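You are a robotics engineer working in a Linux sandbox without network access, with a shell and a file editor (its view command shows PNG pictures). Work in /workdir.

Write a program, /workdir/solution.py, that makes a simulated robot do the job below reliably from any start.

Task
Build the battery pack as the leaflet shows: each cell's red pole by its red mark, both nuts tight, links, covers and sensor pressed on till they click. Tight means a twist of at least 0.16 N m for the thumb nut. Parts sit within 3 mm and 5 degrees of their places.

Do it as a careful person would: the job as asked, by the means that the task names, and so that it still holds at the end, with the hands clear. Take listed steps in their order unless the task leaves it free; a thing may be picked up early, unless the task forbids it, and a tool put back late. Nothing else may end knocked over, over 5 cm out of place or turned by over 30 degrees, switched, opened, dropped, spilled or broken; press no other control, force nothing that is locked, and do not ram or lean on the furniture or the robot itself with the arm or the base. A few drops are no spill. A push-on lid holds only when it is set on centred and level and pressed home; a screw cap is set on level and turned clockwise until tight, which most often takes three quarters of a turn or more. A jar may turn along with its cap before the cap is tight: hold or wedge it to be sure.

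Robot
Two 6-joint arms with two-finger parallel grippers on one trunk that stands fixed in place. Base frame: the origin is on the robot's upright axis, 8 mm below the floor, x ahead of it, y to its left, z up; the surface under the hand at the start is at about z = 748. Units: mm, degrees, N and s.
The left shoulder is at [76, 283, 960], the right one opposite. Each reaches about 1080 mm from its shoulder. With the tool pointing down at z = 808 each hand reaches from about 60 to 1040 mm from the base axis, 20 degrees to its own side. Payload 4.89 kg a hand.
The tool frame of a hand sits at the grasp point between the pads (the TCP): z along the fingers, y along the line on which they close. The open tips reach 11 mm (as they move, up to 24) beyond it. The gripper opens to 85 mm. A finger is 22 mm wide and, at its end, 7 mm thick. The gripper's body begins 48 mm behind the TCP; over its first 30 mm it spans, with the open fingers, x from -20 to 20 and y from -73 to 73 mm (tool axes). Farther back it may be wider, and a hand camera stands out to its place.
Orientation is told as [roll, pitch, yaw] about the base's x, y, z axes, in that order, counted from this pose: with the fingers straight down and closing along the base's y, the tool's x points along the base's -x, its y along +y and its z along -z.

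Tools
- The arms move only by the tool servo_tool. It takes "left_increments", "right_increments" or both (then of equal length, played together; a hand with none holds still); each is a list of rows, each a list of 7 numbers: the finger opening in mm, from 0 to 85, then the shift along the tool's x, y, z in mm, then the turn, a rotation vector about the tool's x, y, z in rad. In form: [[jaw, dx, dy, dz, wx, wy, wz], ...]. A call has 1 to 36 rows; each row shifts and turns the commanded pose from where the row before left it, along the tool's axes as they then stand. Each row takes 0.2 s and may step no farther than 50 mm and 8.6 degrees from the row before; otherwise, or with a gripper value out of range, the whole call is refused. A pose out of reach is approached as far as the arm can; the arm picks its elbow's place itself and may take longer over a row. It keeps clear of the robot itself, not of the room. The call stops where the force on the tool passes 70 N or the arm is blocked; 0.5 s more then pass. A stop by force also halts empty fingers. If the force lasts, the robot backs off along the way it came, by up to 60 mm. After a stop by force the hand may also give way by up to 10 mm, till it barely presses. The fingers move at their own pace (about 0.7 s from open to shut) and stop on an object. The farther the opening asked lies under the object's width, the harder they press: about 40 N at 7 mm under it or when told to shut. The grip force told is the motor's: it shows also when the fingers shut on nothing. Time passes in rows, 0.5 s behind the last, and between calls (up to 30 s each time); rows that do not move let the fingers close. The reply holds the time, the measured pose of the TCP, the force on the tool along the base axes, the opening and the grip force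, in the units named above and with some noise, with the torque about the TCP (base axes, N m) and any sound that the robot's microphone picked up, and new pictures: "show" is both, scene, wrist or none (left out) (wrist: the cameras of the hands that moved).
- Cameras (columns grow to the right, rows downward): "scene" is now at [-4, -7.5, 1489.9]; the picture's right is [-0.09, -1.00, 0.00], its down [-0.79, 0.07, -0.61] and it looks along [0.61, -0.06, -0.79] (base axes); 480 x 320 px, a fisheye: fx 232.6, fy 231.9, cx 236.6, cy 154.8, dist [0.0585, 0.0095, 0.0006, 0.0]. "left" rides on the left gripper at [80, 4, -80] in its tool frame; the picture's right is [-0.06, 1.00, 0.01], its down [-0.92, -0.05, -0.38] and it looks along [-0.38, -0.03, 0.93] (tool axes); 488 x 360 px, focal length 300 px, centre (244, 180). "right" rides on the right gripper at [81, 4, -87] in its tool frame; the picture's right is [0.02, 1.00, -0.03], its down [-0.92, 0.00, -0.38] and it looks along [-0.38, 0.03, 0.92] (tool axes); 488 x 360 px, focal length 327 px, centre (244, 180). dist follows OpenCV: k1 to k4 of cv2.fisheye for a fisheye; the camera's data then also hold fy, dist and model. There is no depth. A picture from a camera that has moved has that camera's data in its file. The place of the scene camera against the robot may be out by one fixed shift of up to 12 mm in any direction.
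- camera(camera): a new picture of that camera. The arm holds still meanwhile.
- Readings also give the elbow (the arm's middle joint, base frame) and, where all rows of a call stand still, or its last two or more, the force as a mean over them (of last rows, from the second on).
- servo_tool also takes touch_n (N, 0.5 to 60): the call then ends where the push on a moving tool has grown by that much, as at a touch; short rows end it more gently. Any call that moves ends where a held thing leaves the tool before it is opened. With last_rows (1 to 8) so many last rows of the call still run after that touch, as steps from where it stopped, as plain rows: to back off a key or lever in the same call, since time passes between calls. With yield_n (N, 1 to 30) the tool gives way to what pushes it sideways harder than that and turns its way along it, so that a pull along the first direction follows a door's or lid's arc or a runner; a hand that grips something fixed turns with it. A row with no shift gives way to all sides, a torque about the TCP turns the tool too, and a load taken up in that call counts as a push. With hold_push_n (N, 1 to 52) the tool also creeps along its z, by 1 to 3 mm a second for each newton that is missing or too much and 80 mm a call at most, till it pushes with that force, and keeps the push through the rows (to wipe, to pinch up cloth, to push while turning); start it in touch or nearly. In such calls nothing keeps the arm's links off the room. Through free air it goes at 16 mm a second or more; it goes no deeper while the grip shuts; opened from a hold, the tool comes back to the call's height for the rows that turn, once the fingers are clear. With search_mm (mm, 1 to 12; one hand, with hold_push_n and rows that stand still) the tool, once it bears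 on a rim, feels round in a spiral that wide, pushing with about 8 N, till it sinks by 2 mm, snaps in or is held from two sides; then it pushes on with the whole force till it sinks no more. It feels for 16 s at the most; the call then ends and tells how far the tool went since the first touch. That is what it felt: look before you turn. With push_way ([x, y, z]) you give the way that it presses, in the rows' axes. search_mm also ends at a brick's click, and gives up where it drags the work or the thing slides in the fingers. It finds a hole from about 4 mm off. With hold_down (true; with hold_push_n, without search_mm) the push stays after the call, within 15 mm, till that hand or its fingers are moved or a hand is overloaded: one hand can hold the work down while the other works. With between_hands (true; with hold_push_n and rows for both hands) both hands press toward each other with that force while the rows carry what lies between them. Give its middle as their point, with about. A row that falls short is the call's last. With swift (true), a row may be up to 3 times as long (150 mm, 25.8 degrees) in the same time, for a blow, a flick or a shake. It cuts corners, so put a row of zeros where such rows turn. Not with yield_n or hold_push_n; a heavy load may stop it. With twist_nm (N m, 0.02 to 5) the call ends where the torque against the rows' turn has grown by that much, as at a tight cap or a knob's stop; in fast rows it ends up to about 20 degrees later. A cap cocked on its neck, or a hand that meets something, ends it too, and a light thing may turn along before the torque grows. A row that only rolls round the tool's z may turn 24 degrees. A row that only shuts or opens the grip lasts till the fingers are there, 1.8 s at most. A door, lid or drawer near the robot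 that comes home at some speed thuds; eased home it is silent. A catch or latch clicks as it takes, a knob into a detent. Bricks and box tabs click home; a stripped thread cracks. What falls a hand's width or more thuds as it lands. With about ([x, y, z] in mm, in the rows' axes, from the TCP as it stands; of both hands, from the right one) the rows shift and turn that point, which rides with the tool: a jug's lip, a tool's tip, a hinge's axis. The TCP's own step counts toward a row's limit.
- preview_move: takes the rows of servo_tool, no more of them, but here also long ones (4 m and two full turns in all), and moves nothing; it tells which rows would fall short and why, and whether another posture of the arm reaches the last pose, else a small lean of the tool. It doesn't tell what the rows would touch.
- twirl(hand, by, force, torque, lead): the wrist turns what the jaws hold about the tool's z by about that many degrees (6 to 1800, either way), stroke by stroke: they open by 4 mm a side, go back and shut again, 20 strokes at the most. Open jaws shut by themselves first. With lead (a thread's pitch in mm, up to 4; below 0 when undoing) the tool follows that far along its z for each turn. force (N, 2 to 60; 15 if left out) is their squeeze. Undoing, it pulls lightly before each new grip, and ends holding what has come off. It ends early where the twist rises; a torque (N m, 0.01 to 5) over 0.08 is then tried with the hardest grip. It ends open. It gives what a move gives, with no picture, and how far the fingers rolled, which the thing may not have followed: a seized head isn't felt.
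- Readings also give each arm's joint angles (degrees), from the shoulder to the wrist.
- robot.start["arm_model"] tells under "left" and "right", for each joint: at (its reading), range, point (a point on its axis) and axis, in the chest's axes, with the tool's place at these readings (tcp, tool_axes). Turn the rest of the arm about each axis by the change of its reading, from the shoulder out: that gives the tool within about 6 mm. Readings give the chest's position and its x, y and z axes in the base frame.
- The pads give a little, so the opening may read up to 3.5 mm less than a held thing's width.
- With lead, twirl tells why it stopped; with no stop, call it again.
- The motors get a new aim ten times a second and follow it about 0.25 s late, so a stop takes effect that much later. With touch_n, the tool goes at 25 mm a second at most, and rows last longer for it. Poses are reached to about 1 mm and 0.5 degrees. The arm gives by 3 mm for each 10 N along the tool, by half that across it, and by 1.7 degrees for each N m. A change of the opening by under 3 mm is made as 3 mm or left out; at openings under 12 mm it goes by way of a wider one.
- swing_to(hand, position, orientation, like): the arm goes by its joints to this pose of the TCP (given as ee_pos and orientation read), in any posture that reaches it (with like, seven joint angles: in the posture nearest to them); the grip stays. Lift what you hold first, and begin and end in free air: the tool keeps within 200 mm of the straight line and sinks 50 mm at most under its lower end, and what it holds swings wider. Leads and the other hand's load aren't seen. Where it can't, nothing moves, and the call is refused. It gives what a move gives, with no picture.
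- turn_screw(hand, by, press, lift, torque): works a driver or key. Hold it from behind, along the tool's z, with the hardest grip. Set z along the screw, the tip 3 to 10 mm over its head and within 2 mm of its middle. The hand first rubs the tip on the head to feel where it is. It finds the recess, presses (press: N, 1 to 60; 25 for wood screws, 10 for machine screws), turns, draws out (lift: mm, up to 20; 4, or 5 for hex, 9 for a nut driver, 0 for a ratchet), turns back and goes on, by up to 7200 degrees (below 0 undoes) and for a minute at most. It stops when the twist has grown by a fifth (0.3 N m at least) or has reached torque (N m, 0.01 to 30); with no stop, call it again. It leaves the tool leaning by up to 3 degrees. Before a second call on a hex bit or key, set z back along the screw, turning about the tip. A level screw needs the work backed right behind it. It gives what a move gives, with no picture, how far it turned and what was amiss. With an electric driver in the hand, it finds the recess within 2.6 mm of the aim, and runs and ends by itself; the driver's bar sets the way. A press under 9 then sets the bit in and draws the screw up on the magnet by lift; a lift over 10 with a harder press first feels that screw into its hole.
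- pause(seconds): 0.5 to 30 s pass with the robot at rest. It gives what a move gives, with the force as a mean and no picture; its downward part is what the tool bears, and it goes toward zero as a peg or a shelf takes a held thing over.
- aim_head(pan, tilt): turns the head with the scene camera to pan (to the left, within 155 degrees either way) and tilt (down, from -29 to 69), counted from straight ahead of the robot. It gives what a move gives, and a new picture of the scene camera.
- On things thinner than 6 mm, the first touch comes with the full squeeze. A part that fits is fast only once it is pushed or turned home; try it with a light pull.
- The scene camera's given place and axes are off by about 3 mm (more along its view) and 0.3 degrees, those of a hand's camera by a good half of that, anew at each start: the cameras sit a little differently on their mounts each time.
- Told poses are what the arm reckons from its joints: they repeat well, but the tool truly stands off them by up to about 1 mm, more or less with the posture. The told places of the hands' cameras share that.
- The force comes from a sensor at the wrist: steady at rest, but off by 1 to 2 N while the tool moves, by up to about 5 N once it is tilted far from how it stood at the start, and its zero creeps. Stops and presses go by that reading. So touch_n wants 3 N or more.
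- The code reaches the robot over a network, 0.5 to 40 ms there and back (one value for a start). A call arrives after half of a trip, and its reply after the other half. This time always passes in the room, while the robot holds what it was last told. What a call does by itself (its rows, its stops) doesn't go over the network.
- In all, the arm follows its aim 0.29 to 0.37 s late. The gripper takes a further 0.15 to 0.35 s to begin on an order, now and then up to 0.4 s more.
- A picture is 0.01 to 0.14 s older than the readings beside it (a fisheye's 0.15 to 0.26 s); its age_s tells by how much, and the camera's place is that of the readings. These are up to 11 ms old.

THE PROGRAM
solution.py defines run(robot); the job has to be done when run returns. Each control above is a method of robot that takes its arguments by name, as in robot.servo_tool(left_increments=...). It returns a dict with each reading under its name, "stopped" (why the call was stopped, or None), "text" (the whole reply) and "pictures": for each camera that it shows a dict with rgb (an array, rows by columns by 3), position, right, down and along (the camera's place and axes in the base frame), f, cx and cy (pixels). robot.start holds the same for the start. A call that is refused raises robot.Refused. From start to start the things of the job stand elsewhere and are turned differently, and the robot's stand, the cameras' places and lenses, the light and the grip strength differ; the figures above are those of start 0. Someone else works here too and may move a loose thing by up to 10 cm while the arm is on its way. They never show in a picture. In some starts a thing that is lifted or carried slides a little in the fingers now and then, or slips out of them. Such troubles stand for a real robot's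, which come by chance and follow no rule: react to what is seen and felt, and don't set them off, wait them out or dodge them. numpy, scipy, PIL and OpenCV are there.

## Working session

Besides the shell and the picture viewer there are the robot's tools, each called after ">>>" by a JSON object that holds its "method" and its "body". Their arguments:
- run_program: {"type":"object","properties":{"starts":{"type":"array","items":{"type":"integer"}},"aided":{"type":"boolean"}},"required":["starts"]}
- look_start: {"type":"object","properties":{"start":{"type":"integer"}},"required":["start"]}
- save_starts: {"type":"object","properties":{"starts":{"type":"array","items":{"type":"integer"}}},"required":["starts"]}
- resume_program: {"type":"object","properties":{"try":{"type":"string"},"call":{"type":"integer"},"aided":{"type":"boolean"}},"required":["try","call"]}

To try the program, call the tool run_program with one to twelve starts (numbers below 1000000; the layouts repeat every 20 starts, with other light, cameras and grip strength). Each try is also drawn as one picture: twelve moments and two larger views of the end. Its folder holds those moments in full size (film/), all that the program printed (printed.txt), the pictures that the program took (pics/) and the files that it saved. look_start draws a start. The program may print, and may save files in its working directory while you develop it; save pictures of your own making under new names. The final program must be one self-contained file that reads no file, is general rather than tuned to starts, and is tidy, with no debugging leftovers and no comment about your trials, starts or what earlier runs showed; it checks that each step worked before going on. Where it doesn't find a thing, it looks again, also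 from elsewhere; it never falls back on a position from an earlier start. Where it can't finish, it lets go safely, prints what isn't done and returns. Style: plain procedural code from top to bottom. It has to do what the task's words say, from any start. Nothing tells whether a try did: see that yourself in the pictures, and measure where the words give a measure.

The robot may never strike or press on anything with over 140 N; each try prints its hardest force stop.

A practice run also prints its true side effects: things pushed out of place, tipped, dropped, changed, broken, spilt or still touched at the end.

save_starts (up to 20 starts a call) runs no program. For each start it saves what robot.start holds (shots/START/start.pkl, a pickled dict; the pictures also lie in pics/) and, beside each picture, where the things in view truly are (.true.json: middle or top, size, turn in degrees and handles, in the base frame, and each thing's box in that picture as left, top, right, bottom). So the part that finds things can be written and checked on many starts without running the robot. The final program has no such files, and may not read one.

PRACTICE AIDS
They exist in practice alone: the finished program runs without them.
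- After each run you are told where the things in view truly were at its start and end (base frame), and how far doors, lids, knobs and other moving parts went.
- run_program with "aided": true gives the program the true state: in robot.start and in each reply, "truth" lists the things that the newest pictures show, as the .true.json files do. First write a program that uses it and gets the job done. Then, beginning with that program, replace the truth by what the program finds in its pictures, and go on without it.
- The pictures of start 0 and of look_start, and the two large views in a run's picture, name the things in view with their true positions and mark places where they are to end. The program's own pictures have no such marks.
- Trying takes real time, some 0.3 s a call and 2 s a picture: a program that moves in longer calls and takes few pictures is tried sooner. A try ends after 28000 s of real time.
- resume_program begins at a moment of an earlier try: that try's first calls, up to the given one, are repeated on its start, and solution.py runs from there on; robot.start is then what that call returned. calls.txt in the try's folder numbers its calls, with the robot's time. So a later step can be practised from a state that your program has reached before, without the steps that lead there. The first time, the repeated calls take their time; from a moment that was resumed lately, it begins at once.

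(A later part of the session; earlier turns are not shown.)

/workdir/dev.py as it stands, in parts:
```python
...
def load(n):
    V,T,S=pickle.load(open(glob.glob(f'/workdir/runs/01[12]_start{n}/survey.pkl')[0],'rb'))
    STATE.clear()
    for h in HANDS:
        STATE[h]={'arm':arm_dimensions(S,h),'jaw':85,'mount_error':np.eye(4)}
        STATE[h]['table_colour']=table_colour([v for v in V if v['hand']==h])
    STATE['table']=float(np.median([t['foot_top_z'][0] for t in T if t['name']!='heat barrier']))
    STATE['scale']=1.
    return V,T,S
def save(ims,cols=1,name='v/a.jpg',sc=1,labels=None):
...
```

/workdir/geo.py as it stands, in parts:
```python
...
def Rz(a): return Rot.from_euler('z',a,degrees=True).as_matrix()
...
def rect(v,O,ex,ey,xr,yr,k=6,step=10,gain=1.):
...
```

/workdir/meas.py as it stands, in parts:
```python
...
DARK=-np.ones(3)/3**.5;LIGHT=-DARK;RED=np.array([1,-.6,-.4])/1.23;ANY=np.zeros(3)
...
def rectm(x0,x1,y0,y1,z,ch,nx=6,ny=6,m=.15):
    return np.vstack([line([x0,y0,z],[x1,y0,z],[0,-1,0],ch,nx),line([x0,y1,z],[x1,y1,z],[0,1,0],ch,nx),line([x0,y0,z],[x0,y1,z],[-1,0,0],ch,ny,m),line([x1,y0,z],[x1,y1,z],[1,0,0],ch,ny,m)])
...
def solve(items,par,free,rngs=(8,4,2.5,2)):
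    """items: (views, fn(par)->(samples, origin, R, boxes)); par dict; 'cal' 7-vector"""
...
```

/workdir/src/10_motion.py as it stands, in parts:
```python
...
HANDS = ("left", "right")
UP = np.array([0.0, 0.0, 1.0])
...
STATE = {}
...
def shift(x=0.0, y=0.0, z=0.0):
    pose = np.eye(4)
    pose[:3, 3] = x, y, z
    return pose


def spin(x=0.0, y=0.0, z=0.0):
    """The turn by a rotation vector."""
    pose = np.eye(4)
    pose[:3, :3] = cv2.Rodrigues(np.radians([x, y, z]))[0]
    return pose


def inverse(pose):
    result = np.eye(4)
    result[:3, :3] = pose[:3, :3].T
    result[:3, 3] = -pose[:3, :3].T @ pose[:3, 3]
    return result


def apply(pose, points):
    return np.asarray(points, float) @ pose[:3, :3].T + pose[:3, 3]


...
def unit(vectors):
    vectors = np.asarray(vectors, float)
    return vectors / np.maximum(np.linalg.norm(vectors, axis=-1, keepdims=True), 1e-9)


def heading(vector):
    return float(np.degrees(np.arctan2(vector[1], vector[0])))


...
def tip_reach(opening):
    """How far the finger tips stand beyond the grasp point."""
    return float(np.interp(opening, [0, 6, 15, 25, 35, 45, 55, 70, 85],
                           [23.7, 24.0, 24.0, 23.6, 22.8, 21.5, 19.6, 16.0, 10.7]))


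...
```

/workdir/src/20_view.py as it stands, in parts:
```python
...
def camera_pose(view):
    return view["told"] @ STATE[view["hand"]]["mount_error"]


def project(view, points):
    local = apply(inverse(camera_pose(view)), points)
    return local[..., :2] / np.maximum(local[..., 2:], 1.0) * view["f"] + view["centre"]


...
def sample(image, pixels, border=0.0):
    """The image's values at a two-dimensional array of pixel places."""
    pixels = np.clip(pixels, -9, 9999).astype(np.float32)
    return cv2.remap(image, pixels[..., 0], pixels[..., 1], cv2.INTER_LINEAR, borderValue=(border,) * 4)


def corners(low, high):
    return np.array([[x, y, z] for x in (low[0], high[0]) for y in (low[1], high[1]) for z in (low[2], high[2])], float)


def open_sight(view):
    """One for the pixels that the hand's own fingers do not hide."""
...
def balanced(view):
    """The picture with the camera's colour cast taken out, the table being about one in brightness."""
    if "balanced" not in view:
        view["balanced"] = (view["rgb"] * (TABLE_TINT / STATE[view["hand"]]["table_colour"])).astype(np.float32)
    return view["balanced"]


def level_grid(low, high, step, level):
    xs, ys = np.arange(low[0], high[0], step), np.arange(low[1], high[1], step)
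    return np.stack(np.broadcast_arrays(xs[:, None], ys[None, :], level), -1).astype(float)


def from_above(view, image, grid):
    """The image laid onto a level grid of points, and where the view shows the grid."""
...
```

View /workdir/v/a.jpg

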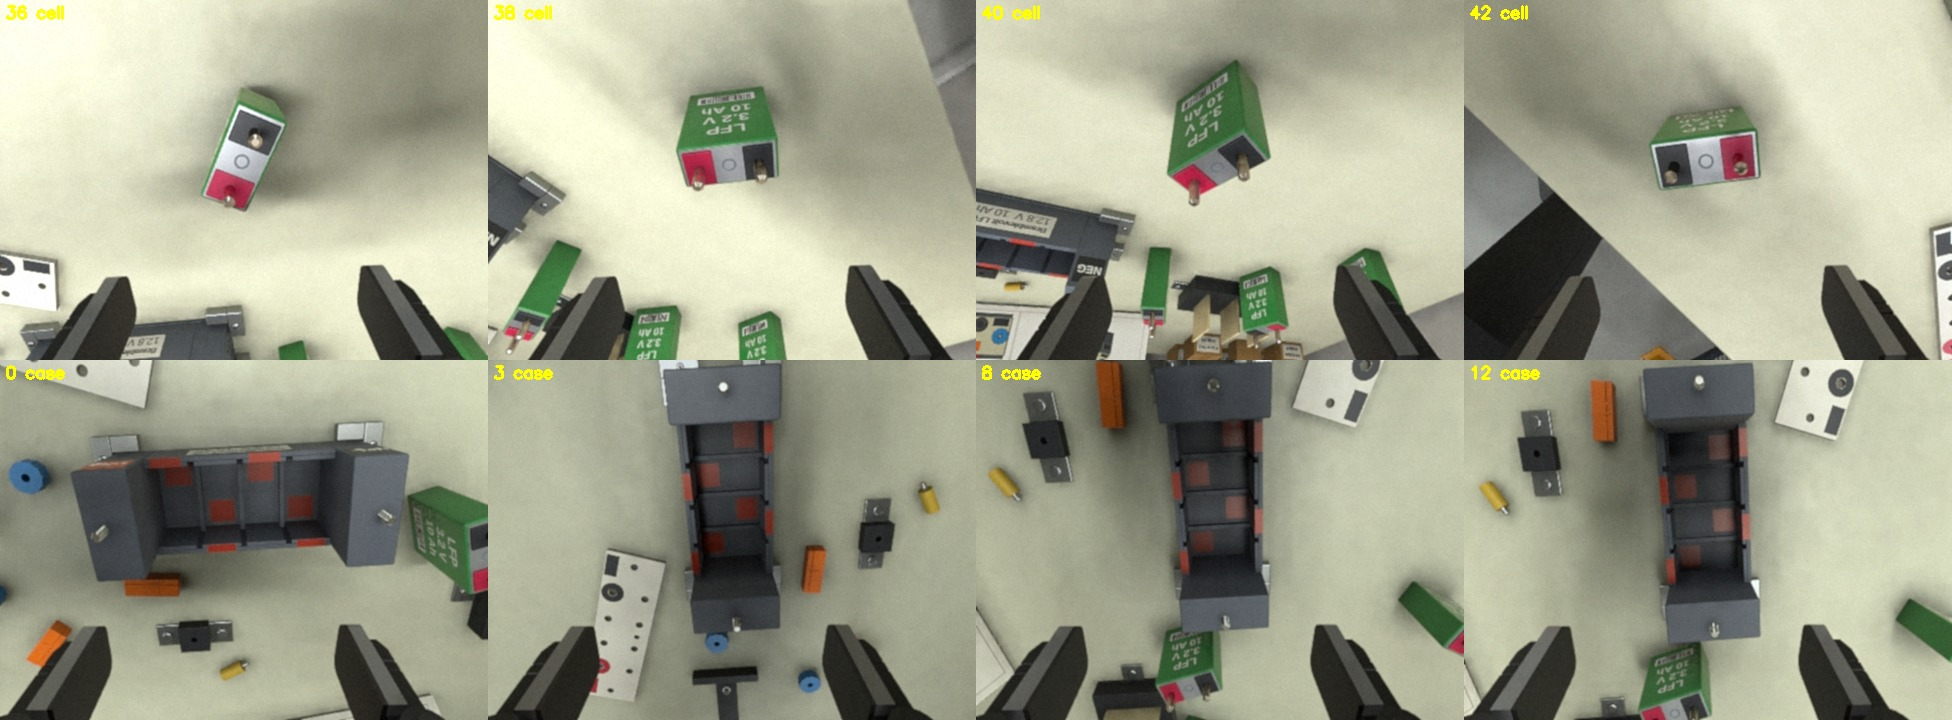

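```bash
cd /workdir && cat > m2.py <<'EOF'
from meas import *
V=pickle.load(open('runs/007_start0/views.pkl','rb'))
GREEN=np.array([-.7,1,-.4])/1.28
def cell(d):
    z=0;a,b=d['hx'],d['hy']
    S=[rectm(-d['px'],d['px'],d['p0'],d['p1'],z,np.array([0,-1,0.]),6,6),rectm(-d['px'],d['px'],-d['p1'],-d['p0'],z,DARK,6,6)]
    S.append(rectm(-a,a,-b,b,-d['h'],DARK,6,8))
    return np.vstack(S),d['o'][:3],Rz(d['o'][3]),[([-a+.3,-b+.3,-d['h']],[a-.3,b-.3,-.5]),([-3,12.7,0],[3,18.7,17]),([-3,-18.7,0],[3,-12.7,17])]
C=[v for v in V if v['tag']=='cell']
for yaw in(-116,64):
    par=dict(cal=np.zeros(7),fw=1e4,hx=13.3,hy=26.5,px=10.5,p0=8,p1=24,h=73,o=np.array([473,89,821,yaw]))
    d=solve([(C,cell)],par,['cal','o'],(10,6,4))
    d=solve([(C,cell)],d,['cal','o','hx','hy','px','p0','p1','h'],(4,2.5,2))
    R=Rz(d['o'][3])
    ims=[rect(C[i],d['o'][:3],R[:,1],-R[:,0],(-32,32),(-18,18),k=8,step=5) for i in(0,6)]+[rect(C[i],d['o'][:3],R[:,1],[0,0,1],(-32,32),(-10,26),k=8,step=5) for i in(2,4)]
    if yaw<0:A=ims
save(A+ims,4)
EOF
python m2.py
```

```text
rms [(59, 0.73), (48, 0.86), (49, 1.07), (58, 0.63), (54, 0.72), (55, 1.04), (56, 0.51), (60, 0.57)]
{'cal': [2.412, 1.727, 0.108, 0.184, 0.011, 0.302, 0.0], 'o': [473.366, 88.803, 822.061, -115.706]}
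rms [(59, 0.22), (48, 0.09), (50, 0.21), (54, 0.27), (55, 0.42), (52, 0.45), (56, 0.23), (58, 0.37)]
{'cal': [0.825, 1.764, 1.001, -0.358, 0.06, 0.567, 0.0], 'o': [473.323, 88.779, 821.476, -115.415], 'hx': 12.64, 'hy': 27.212, 'px': 10.692, 'p0': 7.946, 'p1': 23.492, 'h': 75.46}
rms [(59, 0.74), (48, 0.87), (49, 1.02), (58, 0.67), (54, 0.9), (53, 0.95), (56, 0.47), (60, 0.57)]
{'cal': [2.345, 1.639, 0.21, 0.166, -0.023, 0.337, 0.0], 'o': [473.368, 88.807, 822.008, 64.374]}
rms [(59, 0.25), (48, 0.07), (50, 0.22), (55, 0.25), (55, 0.43), (50, 0.4), (56, 0.24), (58, 0.4)]
{'cal': [0.745, 1.854, 1.59, -0.315, 0.108, 0.494, 0.0], 'o': [473.316, 88.795, 821.416, 64.547], 'hx': 12.619, 'hy': 27.097, 'px': 10.653, 'p0': 7.905, 'p1': 23.404, 'h': 74.997}
```

View /workdir/v/a.jpg

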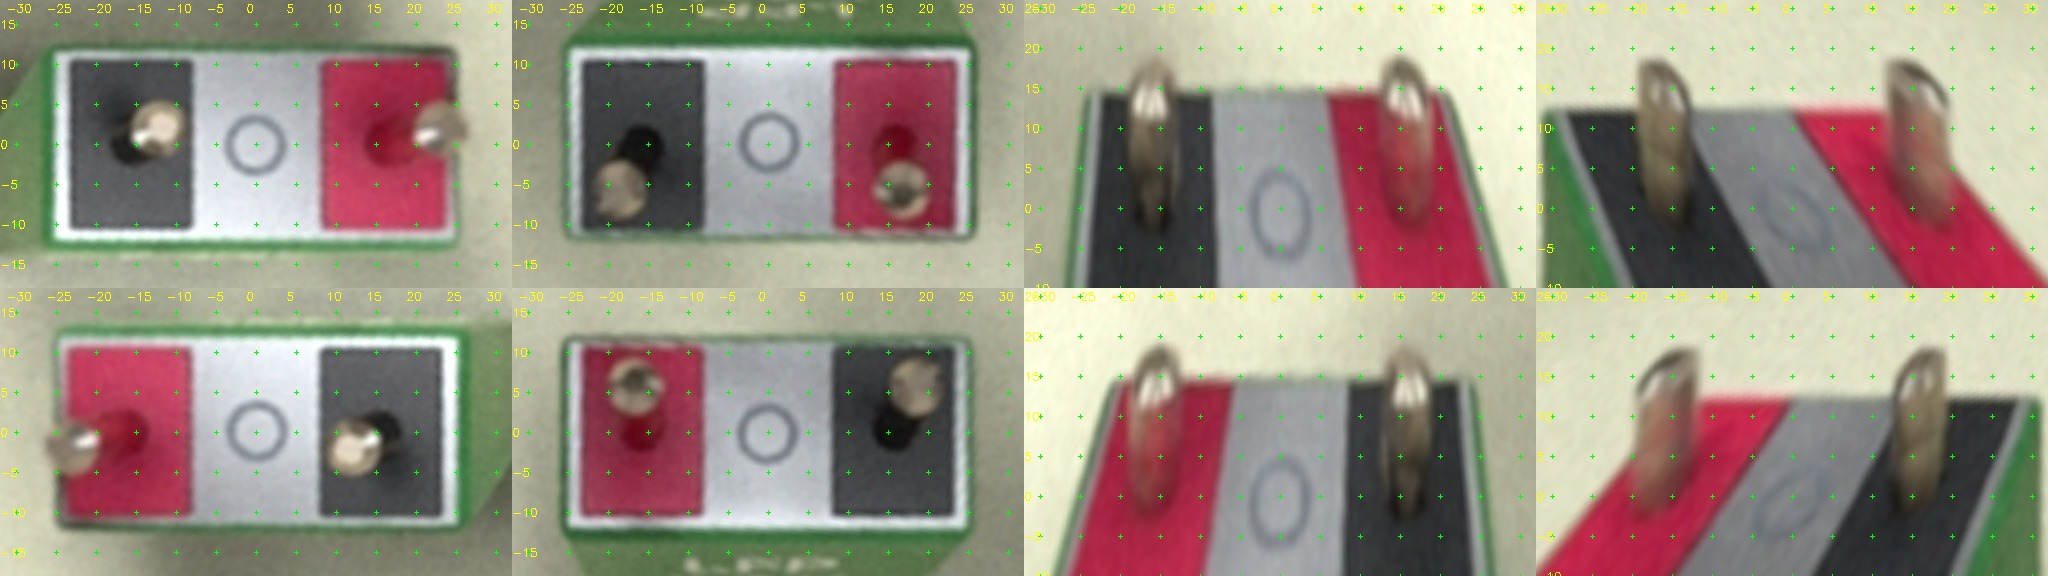

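```bash
cd /workdir && cat > src/30_shapes.py <<'EOF'
# ---------------------------------------------------------------- what the parts look like

HUES = {"red": (1, 13, 0.30), "orange": (20, 10, 0.45), "yellow": (49, 10, 0.42),
        "tan": (44, 12, 0.21), "green": (125, 32, 0.20), "blue": (206, 14, 0.38)}
CHANNELS = {"red": (0.8, -0.55, -0.25), "orange": (0.6, -0.1, -0.7), "yellow": (0.3, 0.25, -0.85),
            "tan": (0.7, 0.2, -0.7), "green": (-0.75, 0.55, -0.2), "blue": (-0.8, 0.0, 0.55),
            "dark": (-0.58, -0.58, -0.58), "light": (0.58, 0.58, 0.58), "any": (0.0, 0.0, 0.0)}
PITCH, ROW, STUD = 31.4, 15.7, 79.45
FLOOR, WALL, DECK, LID = 3.7, 43.5, 77.1, 83.1
BAYS = PITCH * np.array([-1.5, -0.5, 0.5, 1.5])


def ramp(values, middle, width):
    return np.clip((values - middle) / width + 0.5, 0, 1)


def colour_map(view, colour):
    """How well each pixel fits a colour, from zero to one."""
    if colour not in view:
        hue, strength, value = cv2.split(cv2.cvtColor(cv2.GaussianBlur(balanced(view), (0, 0), 0.6), cv2.COLOR_RGB2HSV))
        if colour == "dark":
            view[colour] = ramp(value, 0.66, -0.4) * ramp(strength * value, 0.22, -0.1)
        elif colour == "grey":
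            blueness = balanced(view)[..., 2] - balanced(view)[..., 0]
            view[colour] = ramp(value - 4 * blueness, 0.6, -0.3) * ramp(strength * value, 0.24, -0.1)
        elif colour == "light":
            view[colour] = ramp(value, 0.9, 0.8) * ramp(strength, 0.2, -0.15)
        else:
            middle, spread, least = HUES[colour]
            off = np.abs((hue - middle + 180) % 360 - 180)
            view[colour] = ramp(off, spread + 1, -8) * ramp(strength, least, 0.12) * ramp(value, 0.2, 0.1)
    return view[colour]


def rectangle(x0, x1, y0, y1, z):
    (x0, x1), (y0, y1) = sorted((x0, x1)), sorted((y0, y1))
    return np.array([[x0, y0, z], [x1, y0, z], [x1, y1, z], [x0, y1, z]], float)


def circle(x, y, z, radius, count=20):
    angles = np.arange(count) * 2 * np.pi / count
    return np.c_[x + radius * np.cos(angles), y + radius * np.sin(angles), np.full(count, float(z))]


def cylinder(radius, bottom, top):
    return np.vstack([circle(0, 0, bottom, radius), circle(0, 0, top, radius)])


def lattice(xs, ys, zs):
    return np.stack(np.meshgrid(xs, ys, zs), -1).reshape(-1, 3).astype(float)


def case_shape():
    marks = [(rectangle(side * 61.4, side * 90.8, -33.3, 33.3, DECK), "any") for side in (-1, 1)]
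    reds, plain = [], []
    for x, side in zip(BAYS, (1, -1, 1, -1)):
        marks += [(rectangle(x - 10, x + 10, side * 27.4, side * 33.3, WALL), "red"),
                  (rectangle(x - 10, x + 10, side * 6.7, side * 24.6, FLOOR), "red")]
        for points, sign in ((reds, side), (plain, -side)):
            points += [lattice([x - 6, x, x + 6], sign * 30.3, WALL), lattice([x - 5, x + 5], sign * 14, FLOOR)]
    towers = lattice([-86, -68, 68, 86], [-28, -12, 12, 28], DECK)
    return {"colour": "grey", "marks": marks, "solid": None, "rests": [np.eye(4)],
            "blocks": [((61.4, -33.3, 0), (90.8, 33.3, DECK)), ((-90.8, -33.3, 0), (-61.4, 33.3, DECK)),
                       ((-62, 27.4, 0), (62, 33.3, WALL)), ((-62, -33.3, 0), (62, -27.4, WALL)),
                       ((77, -2.5, DECK), (82, 2.5, 91)), ((-82, -2.5, DECK), (-77, 2.5, 91))],
            "spots": [(np.vstack(reds), UP, "red", 0.6), (np.vstack(plain), UP, "red", -0.4),
                      (np.vstack([towers, lattice([-85, -40, 0, 40, 85], [-28, 0, 28], 5)]), None, "grey", 0.4),
                      (lattice([70, 76, 82], -33.3, [58, 70]), (0, -1, 0), "red", 0.08)]}


def cell_shape():
    green = lattice([-10, 10], [-22, 0, 22], [6, 25, 45])
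    return {"colour": "green", "solid": corners((-13.1, -26.4, 0), (13.1, 26.4, 73.4)),
            "rests": [np.eye(4), spin(y=90), spin(y=-90), spin(x=90), spin(x=-90)],
            "marks": [(rectangle(-10.7, 10.7, 7.9, 23.5, 73.4), "dark"),
                      (rectangle(-10.7, 10.7, -23.5, -7.9, 73.4), "dark")],
            "blocks": [((-13.1, -26.4, 0), (13.1, 26.4, 73.4)),
                       ((-3, 12.7, 73.4), (3, 18.7, 90)), ((-3, -18.7, 73.4), (3, -12.7, 90))],
            "spots": [(green, None, "green", 0.45),
                      (lattice([-7, 7], [11, 20], 73.4), UP, "red", 0.3),
                      (lattice([-7, 7], [-11, -20], 73.4), UP, "dark", 0.2),
                      (lattice([-7, 7], [-4, 4], 73.4), UP, "light", 0.15)]}


def barrier_shape():
    return {"colour": "tan", "solid": corners((-1.5, -29.3, 0), (1.5, 29.3, 63)), "marks": [],
            "rests": [np.eye(4), spin(y=90)], "blocks": [((-1.5, -29.3, 0), (1.5, 29.3, 63))],
            "spots": [(lattice(0, [-26, -13, 0, 13, 26], [35, 50, 61]), None, "tan", 1.0),
                      (lattice(0, [-35, 35], [50, 62]), None, "tan", -0.3),
                      (lattice([-12, 12], [-20, 0, 20], 66), None, "tan", -0.5)]}


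def frame_shape():
    holes = [(x, ROW, 3.55) for x in BAYS] + [(x, -ROW, 3.55) for x in BAYS[1:3]]
    holes += [(0, ROW, 2.5), (STUD, 0, 3.3), (-STUD, 0, 3.3)]
    discs = [(BAYS[0], -ROW, 10.67), (BAYS[3], -ROW, 10.67)]
    marks = [(circle(x, y, 6, radius, 14), "dark") for x, y, radius in holes + discs]
    marks += [(rectangle(side * 65.05, side * 87.2, -26.15, -14.95, 6), "dark") for side in (-1, 1)]
    printed = np.vstack([circle(BAYS[3], -ROW, 6, 7, 6), lattice([69, 76, 83], -20.5, 6)])
    return {"colour": "red", "solid": None, "rests": [np.eye(4)], "key": (60, -18, 6),
            "marks": marks + [(rectangle(-90.8, 90.8, -27.5, 27.5, 6), "light")],
            "blocks": [((-90.8, -27.5, 0), (90.8, 27.5, 6))],
            "spots": [(printed, UP, "red", 0.4), (printed * (-1, 1, 1), UP, "dark", 0.35),
                      (np.vstack([lattice([-85, -62, -31, 31, 62, 85], [8, 23], 6), lattice([-28, 0, 28], [-22, -5], 6)]),
                       UP, "light", 0.45)]}


def small_shape(colour, solid, rests, spots=(), marks=()):
    low, high = solid.min(0), solid.max(0)
    middle, half = (low + high) / 2, (high - low) / 2
    inside = middle + half * lattice([-0.65, 0, 0.65], [-0.55, 0.55], [-0.7, 0.7])
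    around = middle + (half + 5) * np.delete(lattice([-1, 0, 1], [-1, 0, 1], [-1, 0, 1]), 13, 0)
    return {"colour": colour, "solid": solid, "rests": rests, "marks": list(marks), "blocks": [(low, high)],
            "spots": [(inside, None, colour, 1.0), (around, None, colour, -0.9), *spots]}


ON_ANY_SIDE = [np.eye(4), spin(x=90), spin(x=180)]
SHAPES = {"case": case_shape(), "cell": cell_shape(), "barrier": barrier_shape(), "frame": frame_shape(),
          "nut": small_shape("blue", cylinder(11.8, 0, 15), ON_ANY_SIDE[:2]),
          "link": small_shape("orange", corners((-22.5, -7, 0), (22.5, 7, 17)), ON_ANY_SIDE),
          "sensor": small_shape("yellow", cylinder(6, 0, 23.5), ON_ANY_SIDE[:2]),
          "red cover": small_shape("red", cylinder(8, 0, 20), ON_ANY_SIDE),
          "black cover": small_shape("dark", cylinder(8, 0, 20), ON_ANY_SIDE)}


def middle_of(kind):
    blocks = np.array(SHAPES[kind]["blocks"][:2 if kind == "case" else 1], float)
    return blocks.mean((0, 1)) * STATE["scale"]


def centre_of(part):
    return apply(part["pose"], middle_of(part["kind"]))


def corners_of(kind):
    return np.vstack([corners(*block) for block in SHAPES[kind]["blocks"]]) * STATE["scale"]


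EOF
cat > src/40_fit.py <<'EOF'
# ---------------------------------------------------------------- measuring parts in pictures

def likeness(kind, poses, views):
    """How well the colours in the views agree with a part at each of these poses."""
    total = np.zeros(len(poses))
    for points, facing, colour, weight in SHAPES[kind]["spots"]:
        world = np.einsum("hij,pj->hpi", poses[:, :3, :3], points * STATE["scale"]) + poses[:, None, :3, 3]
        found, seen = 0.0, 0.0
        for view in views:
            pixels = project(view, world)
            shown = sample(open_sight(view), pixels)
            if facing is not None:
                toward = unit(camera_pose(view)[:3, 3] - world[:, 0])
                shown = shown * ramp(np.sum(toward * (poses[:, :3, :3] @ facing), 1), 0.15, 0.1)[:, None]
            found = found + shown * sample(colour_map(view, colour), pixels)
            seen = seen + shown
        total += weight * np.mean(found / np.maximum(seen, max(1, len(views) / 4)), 1)
    return total


def best_pose(kind, poses, views, play_room, rounds=7):
    """Improves the likeliest of the poses by trying ever smaller shifts and turns about the part's middle."""
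    dice = np.random.default_rng(0)
    scores = likeness(kind, poses, views)
    for size in np.geomspace(1, 0.12, rounds):
        keep = np.argsort(-scores)[:max(4, int(16 * size))]
        tried = np.repeat(poses[keep], 240 // len(keep), 0)
        change = dice.normal(size=(len(tried), 6)) * play_room * size
        middle = tried[:, :3, :3] @ middle_of(kind) + tried[:, :3, 3]
        tried[:, :3, :3] = Rotation.from_rotvec(change[:, 3:], degrees=True).as_matrix() @ tried[:, :3, :3]
        tried[:, :3, 3] = middle + change[:, :3] - tried[:, :3, :3] @ middle_of(kind)
        poses, scores = np.concatenate([poses[keep], tried]), np.r_[scores[keep], likeness(kind, tried, views)]
    return poses[np.argmax(scores)], float(scores.max())


def colour_peaks(colour, views, grid, blur, least, count):
    """The places on a level grid where most views show this colour."""
    found, seen = 0.0, 0.0
    for view in views:
        image, shown = from_above(view, colour_map(view, colour), grid)
        found, seen = found + image * shown, seen + shown
    share, width = found / np.maximum(seen, max(1, len(views) / 4)), blur / (grid[1, 0, 0] - grid[0, 0, 0])
    share = ndimage.gaussian_filter(share, width) - ndimage.gaussian_filter(share, 3 * width)
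    peaks = (share == ndimage.maximum_filter(share, int(3 * width) + 2)) & (share > least)
    return grid[peaks][np.argsort(-share[peaks])][:count]


def behind(eye, points, pose, blocks):
    """Which points are hidden from the eye by one of the blocks."""
    eye, points = apply(inverse(pose), eye), apply(inverse(pose), points)
    rays = unit(eye - points) + 1e-9
    hidden = np.zeros(len(points), bool)
    for low, high in blocks:
        first, second = (low - points) / rays, (high - points) / rays
        hidden |= np.maximum(first, second).min(1) > np.maximum(np.minimum(first, second).max(1), 2.5)
    return hidden


def outline_points(kind, pose, view, others):
    """Points along the edges of a part that the view should show, with their outward ways and colours."""
    shape, scale = SHAPES[kind], STATE["scale"]
    loops = [(polygon * scale, colour, True) for polygon, colour in shape["marks"]]
    if shape["solid"] is not None:
        pixels = project(view, apply(pose, shape["solid"] * scale)).astype(np.float32)
        rim = cv2.convexHull(pixels, clockwise=True, returnPoints=False)[:, 0]
        loops.append((shape["solid"][rim] * scale, shape["colour"], False))
    rows = [np.zeros((0, 9))]
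    for loop, colour, printed in loops:
        pixels = project(view, apply(pose, loop))
        if cv2.contourArea(pixels.astype(np.float32), True) > -8:
            continue
        for start, end, step in zip(loop, np.roll(loop, -1, 0), np.roll(pixels, -1, 0) - pixels):
            count = int(np.clip(np.linalg.norm(step) / 5, 1, 16))
            shares = (np.arange(count)[:, None] + 1) / (count + 1)
            rows.append(np.c_[start + shares * (end - start),
                              np.tile([*unit([-step[1], step[0]]), *CHANNELS[colour], printed], (count, 1))])
    rows = np.vstack(rows)
    eye, world = camera_pose(view)[:3, 3], apply(pose, rows[:, :3])
    half, tip = view["opening"] / 2, tip_reach(view["opening"])
    fingers = np.array([((-13, half - 0.5, -60), (13, half + 16, tip + 2)), ((-13, -half - 16, -60), (13, 0.5 - half, tip + 2))])
    hidden = behind(eye, world, view["tool"], fingers)
    hidden |= behind(eye, world, pose, np.array(shape["blocks"]) * scale) & (rows[:, 8] > 0)
    for other in others:
        hidden |= behind(eye, world, other["pose"], np.array(SHAPES[other["kind"]]["blocks"]) * scale + [[-1], [1]])
    return rows[~hidden, :3], rows[~hidden, 3:5], rows[~hidden, 5:8]


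def nearest_edges(view, pixels, outward, channels, reach):
    """Searches across each expected edge for the real one; gives its place and whether there is one."""
    steps = np.arange(-reach - 1.5, reach + 1.6, 0.5)
    across = pixels[:, None] + steps[None, :, None] * outward[:, None]
    along = (outward[:, ::-1] * (1, -1))[:, None]
    profile = sum(sample(balanced(view), across + offset * along) for offset in (-1, 0, 1)) / 3
    slope = -2 * ndimage.gaussian_filter1d(profile, 1.4, axis=1, order=1, mode="nearest")
    strength = np.where(channels.any(1)[:, None], np.sum(slope * channels[:, None], 2), np.linalg.norm(slope, axis=2))
    before, middle, after = strength[:, :-2], strength[:, 1:-1], strength[:, 2:]
    peaks = middle * (middle >= before) * (middle > after)
    best = np.arange(len(pixels)), np.argmax(peaks * np.exp(-0.5 * (steps[1:-1] / reach) ** 2), 1)
    curve = np.minimum(before[best] - 2 * middle[best] + after[best], -1e-6)
    offset = steps[1:-1][best[1]] + 0.25 * (before[best] - after[best]) / curve
    return pixels + offset[:, None] * outward, peaks[best] > 0.02


def stepped(change):
    return shift(*change[:3]) @ spin(*change[3:6])


def fit_edges(kind, pose, views, doubt, others=(), axes=None, reaches=(7, 4, 2.5), scale_doubt=0.0, mount_doubt=0.0):
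    """Moves a part's outline onto the edges in the views.

    doubt tells how far the pose may be out along and about the axes (by default the base's, at the part's middle).
    The parts' common scale and the seat of the camera on its hand can be found at the same time.
    Gives the pose and the share of the outline that lies on an edge.
    """
    axes = shift(*apply(pose, middle_of(kind))) if axes is None else axes
    side, scale = STATE[views[0]["hand"]], STATE["scale"]
    mount = side["mount_error"]
    doubts = np.r_[doubt, mount_doubt * np.array([1, 1, 1, 0.1, 0.1, 0.1]), scale_doubt]
    free = np.flatnonzero(doubts)

    def take(change):
        side["mount_error"], STATE["scale"] = mount @ stepped(change[6:12]), scale + change[12]
        return axes @ stepped(change) @ inverse(axes) @ pose

    def misses(change, edges):
        moved = take(change)
        return np.concatenate([np.sum((project(view, apply(moved, points * STATE["scale"])) - found) * outward, 1)
                               for view, points, outward, found in edges] + [[]])

    change = np.zeros(13)
    for reach in reaches:
        moved, edges, expected = take(change), [], 0
        for view in views:
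            points, outward, channels = outline_points(kind, moved, view, others)
            pixels = project(view, apply(moved, points))
            inside = np.all((pixels > reach + 3) & (pixels < np.array(view["rgb"].shape[1::-1]) - reach - 4), 1)
            if inside.any():
                found, good = nearest_edges(view, pixels[inside], outward[inside], channels[inside], reach)
                edges.append((view, points[inside][good] / STATE["scale"], outward[inside][good], found[good]))
                expected += inside.sum()
        for _ in range(4):
            miss = misses(change, edges)
            slopes = np.array([misses(change + 0.01 * doubts * (np.arange(13) == index), edges) - miss for index in free]) * 100
            weighted = slopes / (1 + (miss / (0.25 * reach)) ** 2)
            step = np.linalg.solve(weighted @ slopes.T + np.eye(len(free)), weighted @ miss + change[free] / doubts[free])
            change[free] -= step * doubts[free]
    on_edge = np.sum(np.abs(misses(change, edges)) < 1.0) / max(expected, 12)
    return take(change), float(on_edge)


EOF
cat > src/50_find.py <<'EOF'
# ---------------------------------------------------------------- finding the parts

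WORK_AREA = (250, -850), (1200, 850)


def turned_copies(kind, rests, point, step):
    """Poses of a part that lies on the table with its middle, or its most telling mark, at this place."""
    key = np.array(SHAPES[kind]["key"]) * STATE["scale"] if "key" in SHAPES[kind] else middle_of(kind)
    poses = []
    for rest in rests:
        for yaw in range(0, 360, step):
            pose = spin(z=yaw) @ rest
            x, y = point[:2] - apply(pose, key)[:2]
            poses.append(shift(x, y, STATE["table"] - apply(pose, corners_of(kind))[:, 2].min()) @ pose)
    return np.array(poses)


def find_case(views):
    """Finds the case, and by it the height of the table and the size of the parts."""
    grid = level_grid(*WORK_AREA, 5, STATE["table"] + 30)
    found = []
    for point in colour_peaks("grey", views, grid, 25, 0.15, 8):
        poses = turned_copies("case", [np.eye(4)], point, 10)
        poses = np.concatenate([shift(*offset) @ poses for offset in lattice([-15, 0, 15], [-15, 0, 15], 0)])
        found.append(best_pose("case", poses, views, (9, 9, 10, 0, 0, 5), 10))
    if not found:
        return None
    pose, score = max(found, key=lambda item: item[1])
    both = np.array([pose, pose @ spin(z=180)])
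    pose = both[np.argmax(likeness("case", both, views))]
    print('case',np.sort([f[1] for f in found])[::-1][:3],likeness("case", both, views))
    pose, on_edge = fit_edges("case", pose, views, (5, 5, 8, 0, 0, 3), reaches=(4, 3, 2), scale_doubt=0.03)
    return pose, on_edge


EOF
cat > t3.py <<'EOF'
from dev import *
out={}
for n in range(20):
    V,T,S=load(n);z=STATE['table'];STATE['table']=745;STATE['scale']=.985;t=time.time()
    p,q=find_case(V);c=[t for t in T if t['name']=='pack case'];f=[t for t in T if t['name']=='top frame'][0]
    print(n,p[:3,3],round(heading(p[:,0]),1),'q',round(q,2),'s',round(STATE['scale'],3),round(f['size'][0]/181.6,3),'z',z,[(c['centre'],c['yaw']) for c in c],round(time.time()-t,1))
EOF
python t3.py
```

```text
case [0.43 0.4  0.31] [0.43 0.42]
0 [685.83  34.96 753.76] -85.2 q 0.27 s 0.999 1.002 z 748.0 [([689.0, -25.0, 793.0], -86.0)] 1.9
case [0.33 0.33 0.2 ] [0.33 0.33]
1 [652.37 -55.08 730.06] 91.6 q 0.3 s 0.978 0.953 z 730.0 [([649.0, 4.0, 773.0], -86.0)] 1.7
case [0.37 0.36 0.35] [0.37 0.37]
2 [633.33  54.81 748.67] -83.7 q 0.25 s 0.981 1.019 z 747.0 [] 1.8
case [0.45 0.37 0.27] [0.45 0.42]
3 [565.46 170.43 740.04] -85.9 q 0.28 s 0.981 0.98 z 739.0 [] 1.8
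case [0.41 0.41 0.23] [0.41 0.41]
4 [ 678.86 -172.9   742.96] 83.8 q 0.35 s 0.968 0.953 z 742.0 [([685.0, -114.0, 785.0], -95.0)] 1.9
case [0.41 0.39 0.17] [0.41 0.39]
5 [610.21 107.14 730.97] -85.4 q 0.33 s 0.957 0.969 z 731.0 [] 1.9
case [0.32 0.29 0.26] [0.32 0.31]
6 [739.02  60.59 751.63] -94.5 q 0.23 s 0.974 0.947 z 747.0 [([732.0, -1.0, 790.0], -94.0)] 1.9
case [0.37 0.36 0.21] [0.37 0.37]
7 [668.13 126.86 733.48] -85.5 q 0.28 s 0.953 0.947 z 732.0 [([672.0, 68.0, 775.0], -87.0)] 1.4
case [0.38 0.37 0.29] [0.38 0.38]
8 [848.78  23.68 733.85] 95.4 q 0.24 s 0.958 1.002 z 733.0 [([847.0, 83.0, 778.0], 95.0)] 1.8
case [0.31 0.3  0.15] [0.31 0.31]
9 [702.47 -16.56 744.71] -96.9 q 0.35 s 0.978 0.953 z 746.0 [([695.0, -77.0, 790.0], -96.0)] 1.3
case [0.38 0.38 0.2 ] [0.38 0.38]
10 [731.26 -73.24 742.77] 93.6 q 0.28 s 0.974 0.964 z 743.0 [([729.0, -13.0, 786.0], -87.0)] 1.8
case [0.37 0.36 0.36] [0.37 0.37]
11 [557.59 -50.89 741.42] 91.8 q 0.32 s 0.979 1.013 z 740.0 [] 1.8
case [0.43 0.42 0.23] [0.43 0.42]
12 [719.07   0.1  733.31] -86.9 q 0.3 s 1.006 1.019 z 731.0 [([723.0, -63.0, 777.0], -88.0)] 1.8
case [0.41 0.41 0.24] [0.41 0.41]
13 [688.45  29.53 732.87] -91.8 q 0.27 s 1.002 1.013 z 735.0 [] 1.6
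case [0.38 0.37 0.21] [0.38 0.38]
14 [ 618.86 -196.56  745.78] 85.8 q 0.26 s 0.994 0.947 z 747.0 [([623.0, -134.0, 790.0], -97.0)] 1.8
case [0.4  0.37 0.25] [0.4 0.4]
15 [ 636.25 -195.    742.12] 84.4 q 0.31 s 0.998 1.019 z 739.0 [] 1.4
case [0.42 0.41 0.23] [0.42 0.41]
16 [622.25 120.34 749.07] -85.8 q 0.33 s 0.981 1.002 z 747.0 [([626.0, 58.0, 792.0], -86.0)] 1.9
case [0.38 0.37 0.27] [0.38 0.38]
17 [557.19 -90.99 746.74] -91.4 q 0.33 s 0.986 0.986 z 747.0 [] 1.9
case [0.4  0.38 0.19] [0.4  0.38]
18 [543.72  51.38 749.49] -89.4 q 0.3 s 1.002 0.997 z 750.0 [] 1.3
case [0.31 0.31 0.3 ] [0.31 0.3 ]
19 [557.94 -64.4  734.7 ] -149.8 q 0.29 s 0.968 0.975 z 736.0 [] 1.7
```

```bash
cd /workdir && python - <<'EOF'
import re
s=open('src/50_find.py').read()
s=s.replace('''np.concatenate([shift(*offset) @ poses for offset in lattice([-15, 0, 15], [-15, 0, 15], 0)])''','''np.concatenate([poses @ shift(x=offset) for offset in range(-70, 71, 10)])''')
s=s.replace('''    both = np.array([pose, pose @ spin(z=180)])
    pose = both[np.argmax(likeness("case", both, views))]
''','''    both = np.array([pose @ shift(x=bays * PITCH) @ spin(z=yaw) for bays in (-2, 0, 2) for yaw in (0, 180)])
    pose = both[np.argmax(likeness("case", both, views))]
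''')
open('src/50_find.py','w').write(s)
EOF
python t3.py
```

```text
case [0.87 0.87 0.31] [0.42 0.42 0.87 0.83 0.38 0.4 ]
0 [690.64 -26.05 752.26] -86.5 q 0.62 s 0.997 1.002 z 748.0 [([689.0, -25.0, 793.0], -86.0)] 2.1
case [0.75 0.75 0.21] [0.32 0.32 0.75 0.69 0.32 0.32]
1 [649.46   4.78 731.25] -86.4 q 0.91 s 0.952 0.953 z 730.0 [([649.0, 4.0, 773.0], -86.0)] 1.8
case [0.82 0.82 0.36] [0.37 0.37 0.82 0.76 0.35 0.36]
2 [640.5   -6.08 745.2 ] -84.2 q 0.68 s 1.018 1.019 z 747.0 [] 2.0
case [0.87 0.87 0.26] [0.43 0.41 0.87 0.82 0.37 0.37]
3 [569.62 110.03 739.14] -85.8 q 0.79 s 0.976 0.98 z 739.0 [] 2.0
case [0.87 0.87 0.23] [0.39 0.39 0.87 0.81 0.4  0.4 ]
4 [ 684.56 -112.97  743.71] -95.3 q 0.88 s 0.953 0.953 z 742.0 [([685.0, -114.0, 785.0], -95.0)] 2.0
case [0.79 0.79 0.17] [0.39 0.38 0.79 0.77 0.37 0.37]
5 [614.21  44.54 732.15] -86.3 q 0.81 s 0.969 0.969 z 731.0 [] 2.0
case [0.63 0.63 0.28] [0.31 0.3  0.63 0.58 0.28 0.28]
6 [733.6    0.33 752.18] -94.1 q 0.45 s 0.946 0.947 z 747.0 [([732.0, -1.0, 790.0], -94.0)] 2.0
case [0.73 0.72 0.19] [0.35 0.35 0.73 0.71 0.35 0.35]
7 [672.33  66.46 735.97] -86.4 q 0.69 s 0.942 0.947 z 732.0 [([672.0, 68.0, 775.0], -87.0)] 1.6
case [0.73 0.73 0.32] [0.37 0.37 0.73 0.73 0.36 0.36]
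8 [844.4   84.2  731.02] 95.1 q 0.49 s 1.0 1.002 z 733.0 [([847.0, 83.0, 778.0], 95.0)] 2.0
case [0.68 0.68 0.19] [0.29 0.29 0.68 0.63 0.28 0.28]
9 [695.08 -76.29 746.24] -96.5 q 0.93 s 0.951 0.953 z 746.0 [([695.0, -77.0, 790.0], -96.0)] 1.4
case [0.79 0.79 0.2 ] [0.36 0.35 0.79 0.77 0.36 0.36]
10 [728.33 -12.52 742.4 ] -86.9 q 0.77 s 0.963 0.964 z 743.0 [([729.0, -13.0, 786.0], -87.0)] 2.0
case [0.71 0.71 0.37] [0.35 0.35 0.71 0.69 0.37 0.37]
11 [555.    11.02 739.17] -86.5 q 0.82 s 1.005 1.013 z 740.0 [] 2.0
case [0.89 0.89 0.23] [0.43 0.42 0.89 0.85 0.41 0.41]
12 [721.98 -62.37 732.43] -88.1 q 0.85 s 1.014 1.019 z 731.0 [([723.0, -63.0, 777.0], -88.0)] 2.0
case [0.88 0.88 0.23] [0.4  0.4  0.88 0.83 0.4  0.4 ]
13 [686.02 -29.26 734.56] -92.1 q 0.66 s 1.014 1.013 z 735.0 [] 1.8
case [0.77 0.77 0.21] [0.35 0.34 0.77 0.71 0.36 0.37]
14 [ 623.58 -136.21  747.1 ] -96.5 q 0.5 s 0.949 0.947 z 747.0 [([623.0, -134.0, 790.0], -97.0)] 2.0
case [0.81 0.81 0.25] [0.37 0.36 0.81 0.79 0.4  0.4 ]
15 [ 642.46 -129.76  742.94] -96.1 q 0.66 s 1.01 1.019 z 739.0 [] 1.6
case [0.9  0.89 0.24] [0.41 0.41 0.9  0.84 0.39 0.4 ]
16 [626.79  57.62 748.49] -85.8 q 0.84 s 1.002 1.002 z 747.0 [([626.0, 58.0, 792.0], -86.0)] 2.0
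case [0.78 0.78 0.29] [0.36 0.36 0.78 0.76 0.38 0.38]
17 [558.37 -28.53 748.59] -90.9 q 0.83 s 0.984 0.986 z 747.0 [] 2.0
case [0.78 0.78 0.19] [0.39 0.37 0.78 0.78 0.38 0.38]
18 [544.15 -10.15 751.43] -89.8 q 0.63 s 0.986 0.997 z 750.0 [] 1.4
case [0.67 0.67 0.3 ] [0.3  0.29 0.67 0.63 0.3  0.3 ]
19 [506.   -94.52 735.75] -149.2 q 0.74 s 0.968 0.975 z 736.0 [] 1.8
```

```bash
cd /workdir && python - <<'EOF'
s=open('src/30_shapes.py').read()
s=s.replace('''                      (lattice([70, 76, 82], -33.3, [58, 70]), (0, -1, 0), "red", 0.08)]}''','''                      (label, (0, -1, 0), "red", 0.08), (label, (0, -1, 0), "grey", -0.08)]}''')
s=s.replace('''    towers = lattice([-86, -68, 68, 86], [-28, -12, 12, 28], DECK)
''','''    towers = lattice([-86, -68, 68, 86], [-28, -12, 12, 28], DECK)
    label = lattice([70, 76, 82], -33.3, [58, 70])
''')
open('src/30_shapes.py','w').write(s)
s=open('src/50_find.py').read()
s=s.replace('''    print('case',np.sort([f[1] for f in found])[::-1][:3],likeness("case", both, views))
''','')
s+='''def candidates(kind, views, low, high):
    """Everything in this stretch of the table that looks like such a part, the likeliest first."""
    shape = SHAPES[kind]
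    size = np.ptp(corners_of(kind), axis=0)
    seeds = []
    for level in {"cell": (40, 20), "barrier": (52, 3)}.get(kind, (9,)):
        grid = level_grid(low, high, 2.5, STATE["table"] + level)
        rests = shape["rests"][:1] if level > 30 else shape["rests"][1:] if size[2] > 50 else shape["rests"]
        peaks = colour_peaks(shape["colour"], views, grid, min(np.median(size) / 3, 9), 0.06, 14)
        seeds += [turned_copies(kind, rests, point, 15) for point in peaks]
    found = []
    for poses in seeds:
        if likeness(kind, poses, views).max() > 0.12:
            play_room = (8, 8, 8, 5, 5, 6) if kind == "frame" else (5, 5, 1, 0, 0, 10)
            pose, score = best_pose(kind, poses, views, play_room, 14 if kind == "frame" else 6)
            found.append({"kind": kind, "pose": pose, "score": score})
    distinct = []
    for part in sorted(found, key=lambda part: -part["score"]):
        if all(np.linalg.norm(centre_of(part) - centre_of(other)) > 0.55 * np.median(size) for other in distinct):
            distinct.append(part)
    return distinct


'''
open('src/50_find.py','w').write(s)
EOF
cat >> dev.py <<'EOF'
NAME={'cell':'prismatic cell','barrier':'heat barrier','frame':'top frame','nut':'thumb nut','link':'cell link','sensor':'temperature sensor','red cover':'pole cover','black cover':'pole cover'}
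def loadc(n):
    import os
    V,T,S=load(n);f=f'/workdir/v/cal{n}.pkl'
    if not os.path.exists(f):
        z=STATE['table'];p,q=find_case(V);p[2,3]=z;M={}
        for h in HANDS:
            p,q=fit_edges('case',p,[v for v in V if v['hand']==h],(4,4,.1,0,0,1),reaches=(3,2),mount_doubt=2,scale_doubt=.01);M[h]=STATE[h]['mount_error']
        pickle.dump((p,M,STATE['scale']),open(f,'wb'))
    p,M,STATE['scale']=pickle.load(open(f,'rb'))
    for h in HANDS:STATE[h]['mount_error']=M[h]
    STATE['case']={'kind':'case','pose':p};STATE['parts']=[STATE['case']]
    return V,T,S
EOF
cat > t4.py <<'EOF'
from dev import *
from multiprocessing import Pool
N={'cell':4,'barrier':3,'frame':1,'nut':2,'link':3,'sensor':1,'red cover':1,'black cover':1}
K=sys.argv[1:] or list(N)
def job(n):
    cv2.setNumThreads(1)
    V,T,S=loadc(n);o=[]
    for k in K:
        t0=time.time();C=candidates(k,V,*WORK_AREA);tr=[t for t in T if t['name']==NAME[k]]
        good=[];bad=[]
        for c in C:
            d=[np.linalg.norm((centre_of(c)-t['centre'])[:2]) for t in tr]
            (good if min(d)<9 else bad).append((c['score'],centre_of(c)[:2].round()))
        o.append((k,n,len(good),min([g[0] for g in good]+[9]),max(bad+[(0,0)],key=lambda b:b[0]),time.time()-t0))
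    return o
R=sum(Pool(2).map(job,range(20)),[])
for k in K:
    r=[x for x in R if x[0]==k];print(k,'t',round(np.mean([x[5] for x in r]),1),' '.join(f"{x[1]}:{'' if x[2]==N[k] else '#%d '%x[2]}{x[3]*100:.0f}/{x[4][0]*100:.0f}{x[4][1] if x[4][0]>x[3]-.05 else ''}" for x in r))
EOF
export OMP_NUM_THREADS=1 OPENBLAS_NUM_THREADS=1; time python t4.py
```

```text
cell t 1.6 0:73/41 1:#3 85/52 2:#3 57/48 3:71/44 4:83/44 5:#3 60/49 6:77/51 7:61/43 8:#3 80/62 9:79/47 10:80/40 11:#3 79/51 12:84/54 13:80/40 14:#3 72/52 15:51/46[499. 136.] 16:#2 68/48 17:#3 62/48 18:78/41 19:55/47
barrier t 1.5 0:70/56 1:#2 52/56[920. 624.] 2:62/47 3:#2 64/63[813. 652.] 4:60/61[ 997. -467.] 5:66/53 6:45/41[1152.  555.] 7:#0 900/55 8:#1 76/60 9:66/53 10:66/67[1121. -559.] 11:#2 66/59 12:63/64[1065. -577.] 13:64/64[1040.  386.] 14:70/50 15:65/62[ 920. -755.] 16:55/41 17:67/30 18:64/67[898. 321.] 19:#2 71/59
frame t 2.3 0:108/76 1:107/88 2:101/82 3:113/87 4:105/67 5:109/80 6:103/94 7:94/76 8:#0 900/77 9:98/77 10:105/84 11:97/90 12:110/77 13:93/83 14:106/72 15:107/81 16:101/84 17:110/85 18:88/85[ 813. -156.] 19:107/76
nut t 0.4 0:64/28 1:69/22 2:65/21 3:73/23 4:57/30 5:75/22 6:73/25 7:47/24 8:64/0 9:77/33 10:56/22 11:77/20 12:65/28 13:63/25 14:70/24 15:62/23 16:66/23 17:71/17 18:68/24 19:71/23
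link t 0.7 0:72/49 1:78/45 2:80/39 3:77/42 4:66/46 5:80/31 6:74/45 7:80/40 8:79/18 9:58/41 10:80/48 11:81/42 12:78/48 13:69/52 14:81/27 15:79/46 16:77/31 17:50/36 18:70/38 19:79/45
sensor t 0.4 0:60/0 1:77/0 2:79/0 3:79/33 4:76/44 5:64/0 6:63/0 7:67/0 8:68/0 9:60/0 10:59/19 11:82/27 12:68/50 13:81/25 14:67/15 15:77/45 16:68/0 17:43/0 18:53/29 19:68/0
red cover t 0.8 0:68/65[ 553. -217.] 1:79/60 2:74/55 3:80/77[ 488. -168.] 4:42/65[ 697. -130.] 5:64/68[ 506. -174.] 6:54/61[ 622. -269.] 7:70/55 8:80/50 9:73/53 10:75/68 11:77/50 12:67/65[738. -79.] 13:69/63 14:69/62 15:61/64[ 472. -328.] 16:75/62 17:66/73[ 428. -237.] 18:52/49[ 804. -205.] 19:73/57
black cover t 0.9 0:68/55 1:71/54 2:74/56 3:81/64 4:72/58 5:74/59 6:72/57 7:65/56 8:68/54 9:67/55 10:71/54 11:73/53 12:73/62 13:78/60 14:76/59 15:60/49 16:65/56 17:69/50 18:70/50 19:73/55
real	1m58.497s
user	3m34.045s
sys	0m1.774s
```

```bash
cd /workdir && cat > t5.py <<'EOF'
from dev import *
ims=[];L=[]
for n in (7,8,1,6,19,0):
    V,T,S=loadc(n);c=np.mean([t['centre'] for t in T if t['name']=='heat barrier'],0)
    g=level_grid(c[:2]-90,c[:2]+90,1,STATE['table']+65*STATE['scale']);a=b=m=0;k=0
    for v in V:
        im,ok=from_above(v,balanced(v),g);t,_=from_above(v,colour_map(v,'tan'),g);a=a+im*ok[...,None];b=b+ok;m=m+t*ok
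        if ok.mean()>.98 and k<4:ims+=[im,t*1.5];k+=1;L+=[v['hand'],'']
    ims+=[a/b[...,None],m/b*1.5];L+=[n,n]
save(ims,10,labels=L)
EOF
python t5.py
```

```text
(no output)
```

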